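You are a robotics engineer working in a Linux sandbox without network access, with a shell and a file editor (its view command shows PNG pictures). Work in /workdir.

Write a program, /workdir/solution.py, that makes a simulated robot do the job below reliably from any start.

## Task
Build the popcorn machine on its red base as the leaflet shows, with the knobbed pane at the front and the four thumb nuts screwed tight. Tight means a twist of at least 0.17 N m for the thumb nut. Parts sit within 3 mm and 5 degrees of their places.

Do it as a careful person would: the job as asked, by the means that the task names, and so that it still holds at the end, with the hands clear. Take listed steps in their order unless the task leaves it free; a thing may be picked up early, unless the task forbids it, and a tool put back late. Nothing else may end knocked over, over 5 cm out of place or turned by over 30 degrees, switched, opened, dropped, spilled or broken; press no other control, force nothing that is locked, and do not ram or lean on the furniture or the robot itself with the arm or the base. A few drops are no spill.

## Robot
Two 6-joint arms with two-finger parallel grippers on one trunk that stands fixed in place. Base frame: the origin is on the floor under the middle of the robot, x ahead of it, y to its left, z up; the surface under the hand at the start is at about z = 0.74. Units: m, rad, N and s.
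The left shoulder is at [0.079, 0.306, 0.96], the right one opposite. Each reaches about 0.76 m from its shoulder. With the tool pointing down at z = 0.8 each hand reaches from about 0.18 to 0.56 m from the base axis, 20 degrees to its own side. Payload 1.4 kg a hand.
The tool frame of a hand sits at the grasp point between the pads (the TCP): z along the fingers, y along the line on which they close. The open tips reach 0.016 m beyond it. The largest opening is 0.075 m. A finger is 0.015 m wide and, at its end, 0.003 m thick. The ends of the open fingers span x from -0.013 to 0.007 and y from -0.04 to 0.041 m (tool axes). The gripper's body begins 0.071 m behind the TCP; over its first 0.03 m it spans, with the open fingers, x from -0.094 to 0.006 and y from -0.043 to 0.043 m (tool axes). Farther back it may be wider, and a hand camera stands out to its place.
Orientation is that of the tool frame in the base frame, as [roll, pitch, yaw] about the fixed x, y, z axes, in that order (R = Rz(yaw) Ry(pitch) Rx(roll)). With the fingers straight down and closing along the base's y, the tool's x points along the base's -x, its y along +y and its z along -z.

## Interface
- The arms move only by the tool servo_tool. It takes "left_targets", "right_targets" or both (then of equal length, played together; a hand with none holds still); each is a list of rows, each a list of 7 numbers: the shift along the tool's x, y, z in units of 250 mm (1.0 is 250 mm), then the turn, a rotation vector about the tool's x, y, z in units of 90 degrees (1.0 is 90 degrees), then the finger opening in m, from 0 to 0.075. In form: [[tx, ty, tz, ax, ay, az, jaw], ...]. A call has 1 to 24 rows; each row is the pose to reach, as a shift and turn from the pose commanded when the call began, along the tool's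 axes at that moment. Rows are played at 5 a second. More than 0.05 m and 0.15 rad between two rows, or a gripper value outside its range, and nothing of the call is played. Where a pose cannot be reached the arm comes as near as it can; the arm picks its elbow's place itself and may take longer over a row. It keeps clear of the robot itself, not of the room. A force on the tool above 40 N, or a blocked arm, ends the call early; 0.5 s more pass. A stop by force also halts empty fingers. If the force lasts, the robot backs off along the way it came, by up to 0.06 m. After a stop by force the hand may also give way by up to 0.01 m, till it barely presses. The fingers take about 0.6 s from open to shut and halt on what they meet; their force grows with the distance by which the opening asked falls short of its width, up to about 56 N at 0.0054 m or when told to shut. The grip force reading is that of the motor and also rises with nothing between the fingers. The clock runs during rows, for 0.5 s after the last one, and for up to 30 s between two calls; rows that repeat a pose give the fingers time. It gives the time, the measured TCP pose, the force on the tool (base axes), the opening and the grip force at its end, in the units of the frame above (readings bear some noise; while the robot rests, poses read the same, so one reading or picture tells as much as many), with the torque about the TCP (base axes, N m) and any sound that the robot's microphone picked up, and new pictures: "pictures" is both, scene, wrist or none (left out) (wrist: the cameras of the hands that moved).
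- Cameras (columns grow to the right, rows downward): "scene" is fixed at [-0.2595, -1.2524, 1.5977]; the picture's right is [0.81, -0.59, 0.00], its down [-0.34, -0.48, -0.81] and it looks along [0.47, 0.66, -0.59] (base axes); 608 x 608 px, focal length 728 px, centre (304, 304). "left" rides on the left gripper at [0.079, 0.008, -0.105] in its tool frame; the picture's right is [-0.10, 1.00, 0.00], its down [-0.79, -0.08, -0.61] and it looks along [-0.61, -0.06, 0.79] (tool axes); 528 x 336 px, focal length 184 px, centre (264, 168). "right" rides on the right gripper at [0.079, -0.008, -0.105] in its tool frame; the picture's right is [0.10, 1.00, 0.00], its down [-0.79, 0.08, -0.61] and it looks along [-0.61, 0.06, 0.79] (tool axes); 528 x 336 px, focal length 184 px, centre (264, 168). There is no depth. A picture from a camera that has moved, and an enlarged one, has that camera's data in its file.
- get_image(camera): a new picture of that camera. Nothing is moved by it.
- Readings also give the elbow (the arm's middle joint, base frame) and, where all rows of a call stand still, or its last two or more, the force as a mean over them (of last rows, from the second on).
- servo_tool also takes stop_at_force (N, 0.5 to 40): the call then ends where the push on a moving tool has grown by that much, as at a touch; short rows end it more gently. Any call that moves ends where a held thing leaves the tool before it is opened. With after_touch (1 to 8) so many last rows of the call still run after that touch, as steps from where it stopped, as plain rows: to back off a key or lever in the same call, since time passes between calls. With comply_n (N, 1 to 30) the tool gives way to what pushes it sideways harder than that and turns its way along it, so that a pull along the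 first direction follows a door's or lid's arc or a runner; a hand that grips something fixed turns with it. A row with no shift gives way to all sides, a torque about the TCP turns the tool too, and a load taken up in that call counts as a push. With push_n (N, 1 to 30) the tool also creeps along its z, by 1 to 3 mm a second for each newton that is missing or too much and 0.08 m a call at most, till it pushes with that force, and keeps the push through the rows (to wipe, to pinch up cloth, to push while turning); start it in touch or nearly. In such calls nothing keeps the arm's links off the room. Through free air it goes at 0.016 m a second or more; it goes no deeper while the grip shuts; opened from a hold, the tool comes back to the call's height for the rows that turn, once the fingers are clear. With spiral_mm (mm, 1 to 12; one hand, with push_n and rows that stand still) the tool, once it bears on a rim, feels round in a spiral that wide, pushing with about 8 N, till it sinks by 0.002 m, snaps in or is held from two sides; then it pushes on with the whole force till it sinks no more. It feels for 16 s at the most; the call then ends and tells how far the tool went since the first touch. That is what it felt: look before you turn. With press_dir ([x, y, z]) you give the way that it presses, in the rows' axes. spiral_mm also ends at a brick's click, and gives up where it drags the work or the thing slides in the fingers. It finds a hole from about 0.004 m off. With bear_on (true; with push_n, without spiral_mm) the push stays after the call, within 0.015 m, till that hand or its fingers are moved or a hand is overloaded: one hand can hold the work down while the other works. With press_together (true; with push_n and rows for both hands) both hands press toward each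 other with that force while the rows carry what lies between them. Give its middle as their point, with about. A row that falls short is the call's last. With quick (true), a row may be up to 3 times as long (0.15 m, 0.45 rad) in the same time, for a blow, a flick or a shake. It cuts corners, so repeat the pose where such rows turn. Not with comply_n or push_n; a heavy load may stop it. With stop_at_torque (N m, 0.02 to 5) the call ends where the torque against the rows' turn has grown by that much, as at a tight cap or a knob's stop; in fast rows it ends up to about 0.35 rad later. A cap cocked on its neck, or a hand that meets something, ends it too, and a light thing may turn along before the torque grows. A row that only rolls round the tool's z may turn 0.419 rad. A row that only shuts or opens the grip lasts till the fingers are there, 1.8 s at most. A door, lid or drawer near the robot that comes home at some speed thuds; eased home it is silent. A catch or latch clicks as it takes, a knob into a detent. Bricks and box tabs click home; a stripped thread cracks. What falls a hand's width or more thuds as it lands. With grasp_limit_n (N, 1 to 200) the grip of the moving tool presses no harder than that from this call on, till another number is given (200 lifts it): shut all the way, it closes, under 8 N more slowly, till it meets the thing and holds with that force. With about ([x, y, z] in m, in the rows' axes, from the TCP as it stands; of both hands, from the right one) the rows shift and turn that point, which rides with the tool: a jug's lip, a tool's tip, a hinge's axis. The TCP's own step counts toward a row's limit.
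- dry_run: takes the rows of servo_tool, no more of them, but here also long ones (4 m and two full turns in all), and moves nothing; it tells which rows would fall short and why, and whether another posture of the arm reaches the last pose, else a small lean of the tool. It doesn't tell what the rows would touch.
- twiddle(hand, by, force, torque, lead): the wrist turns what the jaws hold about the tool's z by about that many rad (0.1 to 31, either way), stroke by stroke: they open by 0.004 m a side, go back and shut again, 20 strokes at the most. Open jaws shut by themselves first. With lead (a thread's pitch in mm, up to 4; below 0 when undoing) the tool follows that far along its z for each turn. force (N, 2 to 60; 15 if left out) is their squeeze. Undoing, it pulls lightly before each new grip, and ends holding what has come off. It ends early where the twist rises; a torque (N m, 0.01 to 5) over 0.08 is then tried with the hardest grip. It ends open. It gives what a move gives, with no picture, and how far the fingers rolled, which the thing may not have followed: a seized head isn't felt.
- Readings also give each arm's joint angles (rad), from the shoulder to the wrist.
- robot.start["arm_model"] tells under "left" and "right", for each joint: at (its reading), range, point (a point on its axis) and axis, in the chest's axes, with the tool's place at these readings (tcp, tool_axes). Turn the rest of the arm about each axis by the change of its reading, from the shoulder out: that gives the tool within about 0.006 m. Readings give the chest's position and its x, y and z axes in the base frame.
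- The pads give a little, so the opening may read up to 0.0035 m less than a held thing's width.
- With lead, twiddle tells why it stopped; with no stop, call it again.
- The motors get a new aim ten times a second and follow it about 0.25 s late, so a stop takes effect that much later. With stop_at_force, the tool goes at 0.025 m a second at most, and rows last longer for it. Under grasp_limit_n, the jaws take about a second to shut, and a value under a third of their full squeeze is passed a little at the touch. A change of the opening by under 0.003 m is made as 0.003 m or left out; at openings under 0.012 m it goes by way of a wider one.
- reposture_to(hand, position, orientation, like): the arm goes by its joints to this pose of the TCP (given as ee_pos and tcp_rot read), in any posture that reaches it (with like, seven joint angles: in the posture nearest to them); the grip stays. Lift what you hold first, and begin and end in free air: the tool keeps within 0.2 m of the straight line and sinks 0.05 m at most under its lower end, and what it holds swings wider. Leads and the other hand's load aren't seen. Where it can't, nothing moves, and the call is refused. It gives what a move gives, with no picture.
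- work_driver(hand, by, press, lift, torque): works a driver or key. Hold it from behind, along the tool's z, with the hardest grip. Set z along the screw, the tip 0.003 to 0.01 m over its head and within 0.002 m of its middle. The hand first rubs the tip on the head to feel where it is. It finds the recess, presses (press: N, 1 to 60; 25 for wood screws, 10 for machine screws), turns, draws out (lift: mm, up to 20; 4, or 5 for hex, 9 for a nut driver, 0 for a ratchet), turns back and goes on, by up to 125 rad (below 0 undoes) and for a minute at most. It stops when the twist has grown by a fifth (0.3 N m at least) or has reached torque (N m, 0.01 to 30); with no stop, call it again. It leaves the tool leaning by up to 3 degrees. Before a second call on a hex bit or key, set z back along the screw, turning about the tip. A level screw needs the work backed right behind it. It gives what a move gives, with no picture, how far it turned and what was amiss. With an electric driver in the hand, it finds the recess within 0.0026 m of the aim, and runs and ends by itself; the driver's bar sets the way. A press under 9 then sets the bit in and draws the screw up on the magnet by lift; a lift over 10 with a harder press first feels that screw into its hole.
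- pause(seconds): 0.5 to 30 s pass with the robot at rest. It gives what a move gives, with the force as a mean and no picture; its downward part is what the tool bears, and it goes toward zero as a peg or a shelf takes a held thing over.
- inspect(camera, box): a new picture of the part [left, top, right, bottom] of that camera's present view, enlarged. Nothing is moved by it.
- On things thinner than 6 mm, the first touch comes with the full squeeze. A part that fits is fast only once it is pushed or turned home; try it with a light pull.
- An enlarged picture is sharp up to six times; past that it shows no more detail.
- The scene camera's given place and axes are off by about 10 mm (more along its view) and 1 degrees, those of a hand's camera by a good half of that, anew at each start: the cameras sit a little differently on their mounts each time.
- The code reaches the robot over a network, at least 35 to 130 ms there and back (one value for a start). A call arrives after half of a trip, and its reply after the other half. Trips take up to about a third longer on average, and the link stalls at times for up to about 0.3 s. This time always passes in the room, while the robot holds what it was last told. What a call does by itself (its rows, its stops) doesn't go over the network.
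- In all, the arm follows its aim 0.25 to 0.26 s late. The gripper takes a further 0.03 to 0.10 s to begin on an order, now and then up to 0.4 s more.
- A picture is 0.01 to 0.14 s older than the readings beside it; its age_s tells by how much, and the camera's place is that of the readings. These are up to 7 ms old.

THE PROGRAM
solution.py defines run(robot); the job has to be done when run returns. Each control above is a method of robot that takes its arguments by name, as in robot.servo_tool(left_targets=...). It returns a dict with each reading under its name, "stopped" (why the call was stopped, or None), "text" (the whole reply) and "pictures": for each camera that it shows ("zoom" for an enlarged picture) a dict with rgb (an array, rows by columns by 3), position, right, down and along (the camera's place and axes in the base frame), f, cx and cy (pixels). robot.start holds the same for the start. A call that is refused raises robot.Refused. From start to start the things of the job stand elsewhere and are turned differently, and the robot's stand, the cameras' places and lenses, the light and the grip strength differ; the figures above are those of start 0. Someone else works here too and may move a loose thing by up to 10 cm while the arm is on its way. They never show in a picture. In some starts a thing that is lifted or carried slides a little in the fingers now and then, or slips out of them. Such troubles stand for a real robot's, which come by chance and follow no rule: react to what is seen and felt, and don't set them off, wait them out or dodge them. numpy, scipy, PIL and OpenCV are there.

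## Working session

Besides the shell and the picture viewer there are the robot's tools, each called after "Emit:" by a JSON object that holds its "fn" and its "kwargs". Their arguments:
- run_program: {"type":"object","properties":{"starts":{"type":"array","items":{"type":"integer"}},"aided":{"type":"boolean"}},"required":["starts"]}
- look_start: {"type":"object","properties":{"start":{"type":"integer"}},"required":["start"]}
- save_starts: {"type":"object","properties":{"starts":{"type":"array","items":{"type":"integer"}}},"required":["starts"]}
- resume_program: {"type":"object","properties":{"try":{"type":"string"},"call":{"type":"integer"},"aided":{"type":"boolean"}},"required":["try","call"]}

Start 0 reads:
time: 0.0
left_ee_pos: [0.3051, 0.3877, 0.9736]
left_tcp_rot: [3.132, -0.007, -3.136]
left_ft_force: [0.1, -0.4, -0.3]
left_ft_torque: [0.01, 0.01, 0.03]
left_finger_gap: 0.0751
left_grip_force: 0.1
left_joint angles: [-0.29, 0.119, 0.0, 1.726, 1.3, 1.581, -0.284]
left_elbow: [0.1089, 0.3151, 1.2219]
right_ee_pos: [0.3056, -0.2484, 0.9761]
right_tcp_rot: [3.133, 0.002, -3.14]
right_ft_force: [-0.7, -0.7, 0.7]
right_ft_torque: [0.04, 0.03, -0.02]
right_finger_gap: 0.0751
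right_grip_force: 0.1
right_joint angles: [0.171, 0.08, 0.0, 1.758, 1.3, 1.562, 0.169]
right_elbow: [0.1009, -0.293, 1.2231]
chest position: [-0.0001, 0.0002, 0.9601]
chest axes: [[1.0, 0.0, 0.0], [0.0, 1.0, 0.0], [0.0, 0.0, 1.0]]
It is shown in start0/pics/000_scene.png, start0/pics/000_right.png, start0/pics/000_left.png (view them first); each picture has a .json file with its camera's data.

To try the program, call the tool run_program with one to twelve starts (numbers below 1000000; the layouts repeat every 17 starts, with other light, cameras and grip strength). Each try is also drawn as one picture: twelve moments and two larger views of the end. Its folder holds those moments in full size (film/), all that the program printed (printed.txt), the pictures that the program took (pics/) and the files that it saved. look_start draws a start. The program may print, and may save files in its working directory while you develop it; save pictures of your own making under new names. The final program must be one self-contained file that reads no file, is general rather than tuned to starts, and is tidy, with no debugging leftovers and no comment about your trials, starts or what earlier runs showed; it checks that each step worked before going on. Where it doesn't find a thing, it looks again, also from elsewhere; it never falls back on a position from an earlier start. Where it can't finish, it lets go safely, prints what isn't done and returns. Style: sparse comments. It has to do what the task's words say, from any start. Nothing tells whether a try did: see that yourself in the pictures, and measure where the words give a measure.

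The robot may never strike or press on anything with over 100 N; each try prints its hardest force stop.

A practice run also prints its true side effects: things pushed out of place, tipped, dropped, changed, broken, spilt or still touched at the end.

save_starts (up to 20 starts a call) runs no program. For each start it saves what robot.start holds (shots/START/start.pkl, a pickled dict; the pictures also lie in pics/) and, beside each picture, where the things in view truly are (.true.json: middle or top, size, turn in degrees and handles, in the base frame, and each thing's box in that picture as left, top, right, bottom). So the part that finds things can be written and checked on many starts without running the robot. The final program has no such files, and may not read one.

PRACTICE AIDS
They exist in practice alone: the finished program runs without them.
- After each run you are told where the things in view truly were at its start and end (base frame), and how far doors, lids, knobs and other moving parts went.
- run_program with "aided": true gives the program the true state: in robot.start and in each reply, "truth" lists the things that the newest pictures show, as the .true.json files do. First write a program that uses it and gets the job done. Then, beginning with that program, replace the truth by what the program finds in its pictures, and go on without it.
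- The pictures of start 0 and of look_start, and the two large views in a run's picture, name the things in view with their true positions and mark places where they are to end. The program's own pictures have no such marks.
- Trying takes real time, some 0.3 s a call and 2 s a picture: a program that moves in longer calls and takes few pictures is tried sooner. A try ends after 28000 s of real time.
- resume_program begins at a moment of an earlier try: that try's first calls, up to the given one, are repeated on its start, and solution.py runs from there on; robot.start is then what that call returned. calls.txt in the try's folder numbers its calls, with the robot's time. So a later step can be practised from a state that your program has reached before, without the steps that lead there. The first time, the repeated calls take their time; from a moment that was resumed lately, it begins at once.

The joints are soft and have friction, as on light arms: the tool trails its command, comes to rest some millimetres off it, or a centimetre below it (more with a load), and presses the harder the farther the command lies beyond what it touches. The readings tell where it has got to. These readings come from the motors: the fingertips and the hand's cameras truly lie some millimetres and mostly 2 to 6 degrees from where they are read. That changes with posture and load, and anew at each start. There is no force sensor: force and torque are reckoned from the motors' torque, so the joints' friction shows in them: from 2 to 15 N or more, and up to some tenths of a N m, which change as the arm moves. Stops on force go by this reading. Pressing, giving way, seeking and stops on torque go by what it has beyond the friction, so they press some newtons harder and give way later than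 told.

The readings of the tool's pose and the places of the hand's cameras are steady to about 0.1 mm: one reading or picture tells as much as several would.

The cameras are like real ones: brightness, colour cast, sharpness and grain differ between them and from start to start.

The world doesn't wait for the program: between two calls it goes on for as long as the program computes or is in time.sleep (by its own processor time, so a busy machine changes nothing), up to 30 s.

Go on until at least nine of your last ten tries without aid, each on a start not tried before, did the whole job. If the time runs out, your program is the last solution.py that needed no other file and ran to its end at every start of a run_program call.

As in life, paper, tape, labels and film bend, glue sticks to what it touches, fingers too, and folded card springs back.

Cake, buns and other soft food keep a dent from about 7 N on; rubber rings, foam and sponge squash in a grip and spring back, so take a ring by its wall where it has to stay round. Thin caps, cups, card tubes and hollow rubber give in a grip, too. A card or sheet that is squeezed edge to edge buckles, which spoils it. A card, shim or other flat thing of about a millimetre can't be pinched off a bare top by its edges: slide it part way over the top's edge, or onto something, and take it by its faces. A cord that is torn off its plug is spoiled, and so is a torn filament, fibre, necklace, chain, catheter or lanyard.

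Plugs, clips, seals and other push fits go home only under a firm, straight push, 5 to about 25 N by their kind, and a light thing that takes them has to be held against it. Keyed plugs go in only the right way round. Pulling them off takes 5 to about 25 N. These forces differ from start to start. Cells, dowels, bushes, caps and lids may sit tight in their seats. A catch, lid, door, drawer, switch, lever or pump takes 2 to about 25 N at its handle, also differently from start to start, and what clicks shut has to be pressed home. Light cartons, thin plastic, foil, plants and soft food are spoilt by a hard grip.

```bash
cd /workdir; ls -laR . | head -50; cat start0/pics/*.json; nproc; free -g; python3 -V
```

```text
.:
total 16
drwxr-xr-x  4 agent agent 4096 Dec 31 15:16 .
drwxr-xr-x 22 root  root  4096 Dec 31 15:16 ..
drwxr-xr-x  2 agent agent 4096 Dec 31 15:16 pics
drwxr-xr-x  3 agent agent 4096 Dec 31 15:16 start0

./pics:
total 8
drwxr-xr-x 2 agent agent 4096 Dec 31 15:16 .
drwxr-xr-x 4 agent agent 4096 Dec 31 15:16 ..

./start0:
total 12
drwxr-xr-x 3 agent agent 4096 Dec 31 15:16 .
drwxr-xr-x 4 agent agent 4096 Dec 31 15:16 ..
drwxr-xr-x 2 agent agent 4096 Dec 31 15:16 pics

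./start0/pics:
total 1180
drwxr-xr-x 2 agent agent   4096 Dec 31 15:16 .
drwxr-xr-x 3 agent agent   4096 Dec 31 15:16 ..
-rw-r--r-- 1 agent agent    198 Jan  1  1970 000_left.json
-rw-r--r-- 1 agent agent 274128 Jan  1  1970 000_left.png
-rw-r--r-- 1 agent agent    197 Jan  1  1970 000_right.json
-rw-r--r-- 1 agent agent 275344 Jan  1  1970 000_right.png
-rw-r--r-- 1 agent agent    199 Jan  1  1970 000_scene.json
-rw-r--r-- 1 agent agent 633390 Jan  1  1970 000_scene.png
{"position": [0.2274, 0.3947, 1.0792], "right": [0.0947, 0.9955, 0.0062], "down": [0.7914, -0.079, 0.6061], "along": [0.6039, -0.0525, -0.7954], "f": 183.7, "cx": 264.0, "cy": 168.0, "age_s": 0.021}{"position": [0.2256, -0.2568, 1.0815], "right": [-0.0975, 0.9952, 0.0069], "down": [0.786, 0.0728, 0.614], "along": [0.6105, 0.0653, -0.7893], "f": 183.7, "cx": 264.0, "cy": 168.0, "age_s": 0.019}{"position": [-0.2595, -1.2524, 1.5977], "right": [0.8103, -0.586, 0.0], "down": [-0.3439, -0.4755, -0.8097], "along": [0.4745, 0.6561, -0.5869], "f": 728.0, "cx": 304.0, "cy": 304.0, "age_s": 0.032}2
               total        used        free      shared  buff/cache   available
Mem:               3           0           3           0           0           3
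Swap:              0           0           0
Python 3.13.15
```

View /workdir/start0/pics/000_scene.png

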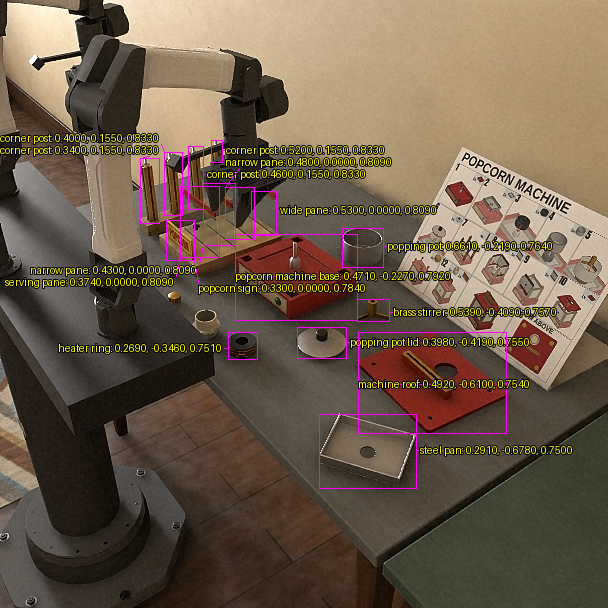

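View /workdir/start0/pics/000_right.png

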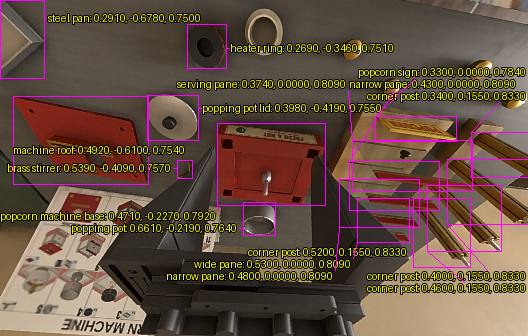

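View /workdir/start0/pics/000_left.png

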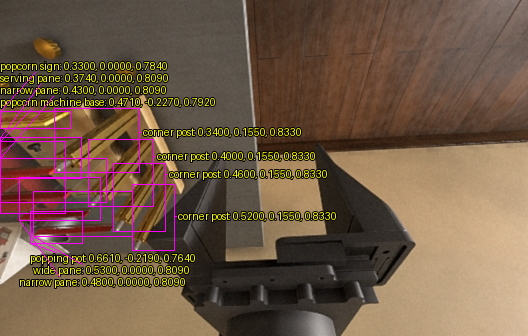

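Emit:
{"fn": "save_starts", "kwargs": {"starts": [0,1,2,3,4,5,6,7,8,9,10,11,12,13,14,15,16]}}

```text
shots/0: start.pkl, pics/000_scene.true.json, pics/000_right.true.json, pics/000_left.true.json
shots/1: start.pkl, pics/000_scene.true.json, pics/000_right.true.json, pics/000_left.true.json
shots/2: start.pkl, pics/000_scene.true.json, pics/000_right.true.json, pics/000_left.true.json
shots/3: start.pkl, pics/000_scene.true.json, pics/000_right.true.json, pics/000_left.true.json
shots/4: start.pkl, pics/000_scene.true.json, pics/000_right.true.json, pics/000_left.true.json
shots/5: start.pkl, pics/000_scene.true.json, pics/000_right.true.json, pics/000_left.true.json
shots/6: start.pkl, pics/000_scene.true.json, pics/000_right.true.json, pics/000_left.true.json
shots/7: start.pkl, pics/000_scene.true.json, pics/000_right.true.json, pics/000_left.true.json
shots/8: start.pkl, pics/000_scene.true.json, pics/000_right.true.json, pics/000_left.true.json
shots/9: start.pkl, pics/000_scene.true.json, pics/000_right.true.json, pics/000_left.true.json
shots/10: start.pkl, pics/000_scene.true.json, pics/000_right.true.json, pics/000_left.true.json
shots/11: start.pkl, pics/000_scene.true.json, pics/000_right.true.json, pics/000_left.true.json
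shots/12: start.pkl, pics/000_scene.true.json, pics/000_right.true.json, pics/000_left.true.json
shots/13: start.pkl, pics/000_scene.true.json, pics/000_right.true.json, pics/000_left.true.json
shots/14: start.pkl, pics/000_scene.true.json, pics/000_right.true.json, pics/000_left.true.json
shots/15: start.pkl, pics/000_scene.true.json, pics/000_right.true.json, pics/000_left.true.json
shots/16: start.pkl, pics/000_scene.true.json, pics/000_right.true.json, pics/000_left.true.json
```

```bash
cd /workdir; ls -R shots/0; cat shots/0/pics/000_scene.true.json; echo; python3 -c "
import pickle
s=pickle.load(open('shots/0/start.pkl','rb'))
for k,v in s.items():
    if k=='pictures':
        for c,p in v.items():
            print(c,{a:(b if a!='rgb' else b.shape) for a,b in p.items()})
    else: print(k,':',v)
"; pip list 2>/dev/null
```

```text
shots/0:
pics
start.pkl

shots/0/pics:
000_left.json
000_left.png
000_left.true.json
000_right.json
000_right.png
000_right.true.json
000_scene.json
000_scene.png
000_scene.true.json
{"time_s": 0.0, "things": [{"name": "popcorn machine base", "centre": [0.471, -0.227, 0.792], "size": [0.196, 0.172, 0.104], "yaw": -89.0, "tilt": 0, "foot_top_z": [0.74, 0.844], "box": [235, 234, 357, 320]}, {"name": "steel pan", "centre": [0.291, -0.678, 0.75], "size": [0.128, 0.098, 0.02], "yaw": 122.0, "tilt": 0, "foot_top_z": [0.74, 0.76], "box": [319, 414, 416, 488]}, {"name": "heater ring", "centre": [0.269, -0.346, 0.751], "size": [0.052, 0.052, 0.022], "yaw": -139.0, "tilt": 0, "foot_top_z": [0.74, 0.762], "box": [228, 332, 257, 359]}, {"name": "popping pot", "centre": [0.661, -0.219, 0.764], "size": [0.088, 0.088, 0.048], "yaw": -75.0, "tilt": 0, "foot_top_z": [0.74, 0.788], "box": [342, 228, 383, 267]}, {"name": "brass stirrer", "centre": [0.539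, -0.409, 0.757], "size": [0.055, 0.064, 0.034], "yaw": -62.0, "tilt": 0, "foot_top_z": [0.74, 0.774], "box": [357, 299, 389, 321]}, {"name": "popping pot lid", "centre": [0.398, -0.419, 0.755], "size": [0.092, 0.092, 0.031], "yaw": -101.0, "tilt": 0, "foot_top_z": [0.74, 0.771], "box": [297, 327, 346, 358]}, {"name": "corner post", "centre": [0.34, 0.155, 0.833], "size": [0.02, 0.02, 0.174], "yaw": -90.0, "tilt": 0, "foot_top_z": [0.746, 0.92], "box": [140, 158, 159, 223]}, {"name": "corner post", "centre": [0.4, 0.155, 0.833], "size": [0.02, 0.02, 0.174], "yaw": -90.0, "tilt": 0, "foot_top_z": [0.746, 0.92], "box": [164, 152, 182, 215]}, {"name": "corner post", "centre": [0.46, 0.155, 0.833], "size": [0.02, 0.02, 0.174], "yaw": -90.0, "tilt": 0, "foot_top_z": [0.746, 0.92], "box": [188, 146, 203, 209]}, {"name": "corner post", "centre": [0.52, 0.155, 0.833], "size": [0.02, 0.02, 0.174], "yaw": -90.0, "tilt": 0, "foot_top_z": [0.746, 0.92], "box": [211, 140, 222, 162]}, {"name": "wide pane", "centre": [0.53, 0.0, 0.809], "size": [0.148, 0.003, 0.129], "yaw": -90.0, "tilt": 0, "foot_top_z": [0.745, 0.874], "box": [251, 191, 276, 235]}, {"name": "narrow pane", "centre": [0.48, 0.0, 0.809], "size": [0.118, 0.003, 0.129], "yaw": -90.0, "tilt": 0, "foot_top_z": [0.745, 0.874], "box": [225, 187, 254, 239]}, {"name": "narrow pane", "centre": [0.43, 0.0, 0.809], "size": [0.118, 0.003, 0.129], "yaw": -90.0, "tilt": 0, "foot_top_z": [0.745, 0.874], "box": [203, 183, 235, 245]}, {"name": "serving pane", "centre": [0.374, 0.0, 0.809], "size": [0.148, 0.015, 0.129], "yaw": -90.0, "tilt": 0, "foot_top_z": [0.745, 0.874], "box": [180, 186, 219, 257]}, {"name": "machine roof", "centre": [0.492, -0.61, 0.754], "size": [0.202, 0.172, 0.028], "yaw": -95.0, "tilt": 0, "foot_top_z": [0.74,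 0.768], "box": [358, 332, 506, 433]}, {"name": "popcorn sign", "centre": [0.33, 0.0, 0.784], "size": [0.11, 0.004, 0.062], "yaw": -90.0, "tilt": 0, "foot_top_z": [0.753, 0.815], "box": [166, 220, 194, 260]}]}
stopped : None
text : time: 0.0
left_ee_pos: [0.3051, 0.3877, 0.9736]
left_tcp_rot: [3.132, -0.007, -3.136]
left_ft_force: [0.1, -0.4, -0.3]
left_ft_torque: [0.01, 0.01, 0.03]
left_finger_gap: 0.0751
left_grip_force: 0.1
left_joint angles: [-0.29, 0.119, 0.0, 1.726, 1.3, 1.581, -0.284]
left_elbow: [0.1089, 0.3151, 1.2219]
right_ee_pos: [0.3056, -0.2484, 0.9761]
right_tcp_rot: [3.133, 0.002, -3.14]
right_ft_force: [-0.7, -0.7, 0.7]
right_ft_torque: [0.04, 0.03, -0.02]
right_finger_gap: 0.0751
right_grip_force: 0.1
right_joint angles: [0.171, 0.08, 0.0, 1.758, 1.3, 1.562, 0.169]
right_elbow: [0.1009, -0.293, 1.2231]
chest position: [-0.0001, 0.0002, 0.9601]
chest axes: [[1.0, 0.0, 0.0], [0.0, 1.0, 0.0], [0.0, 0.0, 1.0]]
time : 0.0
left_ee_pos : [0.3051, 0.3877, 0.9736]
left_tcp_rot : [3.132, -0.007, -3.136]
left_ft_force : [0.1, -0.4, -0.3]
left_ft_torque : [0.01, 0.01, 0.03]
left_finger_gap : 0.0751
left_grip_force : 0.1
left_joint angles : [-0.29, 0.119, 0.0, 1.726, 1.3, 1.581, -0.284]
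left_elbow : [0.1089, 0.3151, 1.2219]
right_ee_pos : [0.3056, -0.2484, 0.9761]
right_tcp_rot : [3.133, 0.002, -3.14]
right_ft_force : [-0.7, -0.7, 0.7]
right_ft_torque : [0.04, 0.03, -0.02]
right_finger_gap : 0.0751
right_grip_force : 0.1
right_joint angles : [0.171, 0.08, 0.0, 1.758, 1.3, 1.562, 0.169]
right_elbow : [0.1009, -0.293, 1.2231]
chest position : [-0.0001, 0.0002, 0.9601]
chest axes : [[1.0, 0.0, 0.0], [0.0, 1.0, 0.0], [0.0, 0.0, 1.0]]
scene {'position': array([-0.2595, -1.2524,  1.5977]), 'right': array([ 0.8103, -0.586 ,  0.    ]), 'down': array([-0.3439, -0.4755, -0.8097]), 'along': array([ 0.4745,  0.6561, -0.5869]), 'f': 728.0, 'cx': 304.0, 'cy': 304.0, 'age_s': 0.032, 'rgb': (608, 608, 3)}
right {'position': array([ 0.2256, -0.2568,  1.0815]), 'right': array([-0.0975,  0.9952,  0.0069]), 'down': array([0.786 , 0.0728, 0.614 ]), 'along': array([ 0.6105,  0.0653, -0.7893]), 'f': 183.7, 'cx': 264.0, 'cy': 168.0, 'age_s': 0.019, 'rgb': (336, 528, 3)}
left {'position': array([0.2274, 0.3947, 1.0792]), 'right': array([0.0947, 0.9955, 0.0062]), 'down': array([ 0.7914, -0.079 ,  0.6061]), 'along': array([ 0.6039, -0.0525, -0.7954]), 'f': 183.7, 'cx': 264.0, 'cy': 168.0, 'age_s': 0.021, 'rgb': (336, 528, 3)}
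arm_model : {'left': {'at': [-0.28938, 0.11851, 0.0, 1.72648, 1.30079, 1.58109, -0.28484], 'range': [[-2.58309, 3.01942], [-1.53589, 2.05949], [0.0, 0.0], [0.03491, 3.05433], [-1.53589, 1.53589], [0.03491, 3.10669], [-2.05949, 2.05949]], 'point': [[0.06, 0.3, -0.0409], [0.0792, 0.3057, 0.0], [0.0792, 0.3057, 0.0], [0.1091, 0.3146, 0.2621], [0.3507, 0.3866, 0.2536], [0.3883, 0.3978, 0.1794], [0.3502, 0.3868, 0.1443]], 'axis': [[0.0, 0.0, -1.0], [-0.2854, 0.9584, 0.0], [0.0, 0.0, 0.0], [-0.2854, 0.9584, 0.0], [-0.2854, 0.9584, 0.0], [0.9584, 0.2854, -0.0043], [0.007, -0.0086, 0.9999]], 'slides': [False, False, False, False, False, False, False], 'tcp': [0.3052, 0.3877, 0.0136], 'tool_axes': [[-1.0, -0.0047, 0.007], [-0.0047, 1.0, 0.0086], [-0.007, 0.0086, -0.9999]]}, 'right': {'at': [0.17174, 0.08063, 0.0, 1.75685, 1.30097, 1.56277, 0.16965], 'range': [[-2.58309, 3.01942], [-1.53589, 2.05949], [0.0, 0.0], [0.03491, 3.05433], [-1.53589, 1.53589], [0.03491, 3.10669], [-2.05949, 2.05949]], 'point': [[0.06, -0.3, -0.0409], [0.0797, -0.2966, 0.0], [0.0797, -0.2966, 0.0], [0.1006, -0.2929, 0.2631], [0.3491, -0.2499, 0.2565], [0.3882, -0.2431, 0.1826], [0.3494, -0.2495, 0.1472]], 'axis': [[0.0, 0.0, 1.0], [-0.1708, 0.9853, 0.0], [0.0, 0.0, 0.0], [-0.1708, 0.9853, 0.0], [-0.1708, 0.9853, 0.0], [-0.9853, -0.1708, -0.0031], [0.0017, 0.0085, -1.0]], 'slides': [False, False, False, False, False, False, False], 'tcp': [0.3056, -0.2485, 0.0161], 'tool_axes': [[-1.0, -0.0021, -0.0017], [-0.0021, 1.0, 0.0085], [0.0017, 0.0085, -1.0]]}}
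```

```bash
cd /workdir; python3 -c "
import numpy, scipy, cv2, PIL
print(numpy.__version__, scipy.__version__, cv2.__version__, PIL.__version__)
import pkgutil
print([m.name for m in pkgutil.iter_modules() if not m.name.startswith('_')])
"; which gcc g++ cc clang; mkdir -p tmp; python3 -c "
import cv2,numpy as np
ims=[cv2.imread(f'shots/{i}/pics/000_scene.png') for i in range(17)]
for k in range(3):
    g=ims[k*6:k*6+6]
    while len(g)<6: g.append(np.zeros_like(ims[0]))
    cv2.imwrite(f'tmp/m{k}.png',np.vstack([np.hstack(g[:3]),np.hstack(g[3:])]))
"
```

```text
2.3.5 1.16.1 4.12.0 12.3.0
['cv2', 'robot_link', 'abc', 'antigravity', 'argparse', 'ast', 'asyncio', 'base64', 'bdb', 'bisect', 'bz2', 'cProfile', 'calendar', 'cmd', 'code', 'codecs', 'codeop', 'collections', 'colorsys', 'compileall', 'concurrent', 'configparser', 'contextlib', 'contextvars', 'copy', 'copyreg', 'csv', 'ctypes', 'curses', 'dataclasses', 'datetime', 'dbm', 'decimal', 'difflib', 'dis', 'doctest', 'email', 'encodings', 'ensurepip', 'enum', 'filecmp', 'fileinput', 'fnmatch', 'fractions', 'ftplib', 'functools', 'genericpath', 'getopt', 'getpass', 'gettext', 'glob', 'graphlib', 'gzip', 'hashlib', 'heapq', 'hmac', 'html', 'http', 'idlelib', 'imaplib', 'importlib', 'inspect', 'io', 'ipaddress', 'json', 'keyword', 'linecache', 'locale', 'logging', 'lzma', 'mailbox', 'mimetypes', 'modulefinder', 'multiprocessing', 'netrc', 'ntpath', 'nturl2path', 'numbers', 'opcode', 'operator', 'optparse', 'os', 'pathlib', 'pdb', 'pickle', 'pickletools', 'pkgutil', 'platform', 'plistlib', 'poplib', 'posixpath', 'pprint', 'profile', 'pstats', 'pty', 'py_compile', 'pyclbr', 'pydoc', 'pydoc_data', 'queue', 'quopri', 'random', 're', 'reprlib', 'rlcompleter', 'runpy', 'sched', 'secrets', 'selectors', 'shelve', 'shlex', 'shutil',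 'signal', 'site', 'smtplib', 'socket', 'socketserver', 'sqlite3', 'sre_compile', 'sre_constants', 'sre_parse', 'ssl', 'stat', 'statistics', 'string', 'stringprep', 'struct', 'subprocess', 'symtable', 'sysconfig', 'tabnanny', 'tarfile', 'tempfile', 'test', 'textwrap', 'this', 'threading', 'timeit', 'tkinter', 'token', 'tokenize', 'tomllib', 'trace', 'traceback', 'tracemalloc', 'tty', 'turtle', 'turtledemo', 'types', 'typing', 'unittest', 'urllib', 'uuid', 'venv', 'warnings', 'wave', 'weakref', 'webbrowser', 'wsgiref', 'xml', 'xmlrpc', 'zipapp', 'zipfile', 'zipimport', 'zoneinfo', 'array', 'binascii', 'cmath', 'fcntl', 'grp', 'math', 'mmap', 'pyexpat', 'readline', 'resource', 'select', 'syslog', 'termios', 'unicodedata', 'xxlimited', 'xxlimited_35', 'xxsubtype', 'zlib', 'OpenGL', 'PIL', 'absl', 'etils', 'fsspec', 'glfw', 'importlib_resources', 'mujoco', 'numpy', 'scipy', 'typing_extensions', 'zipp']which: no gcc in (/usr/local/sbin:/usr/local/bin:/usr/sbin:/usr/bin:/sbin:/bin)
which: no g++ in (/usr/local/sbin:/usr/local/bin:/usr/sbin:/usr/bin:/sbin:/bin)
which: no cc in (/usr/local/sbin:/usr/local/bin:/usr/sbin:/usr/bin:/sbin:/bin)
which: no clang in (/usr/local/sbin:/usr/local/bin:/usr/sbin:/usr/bin:/sbin:/bin)
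```

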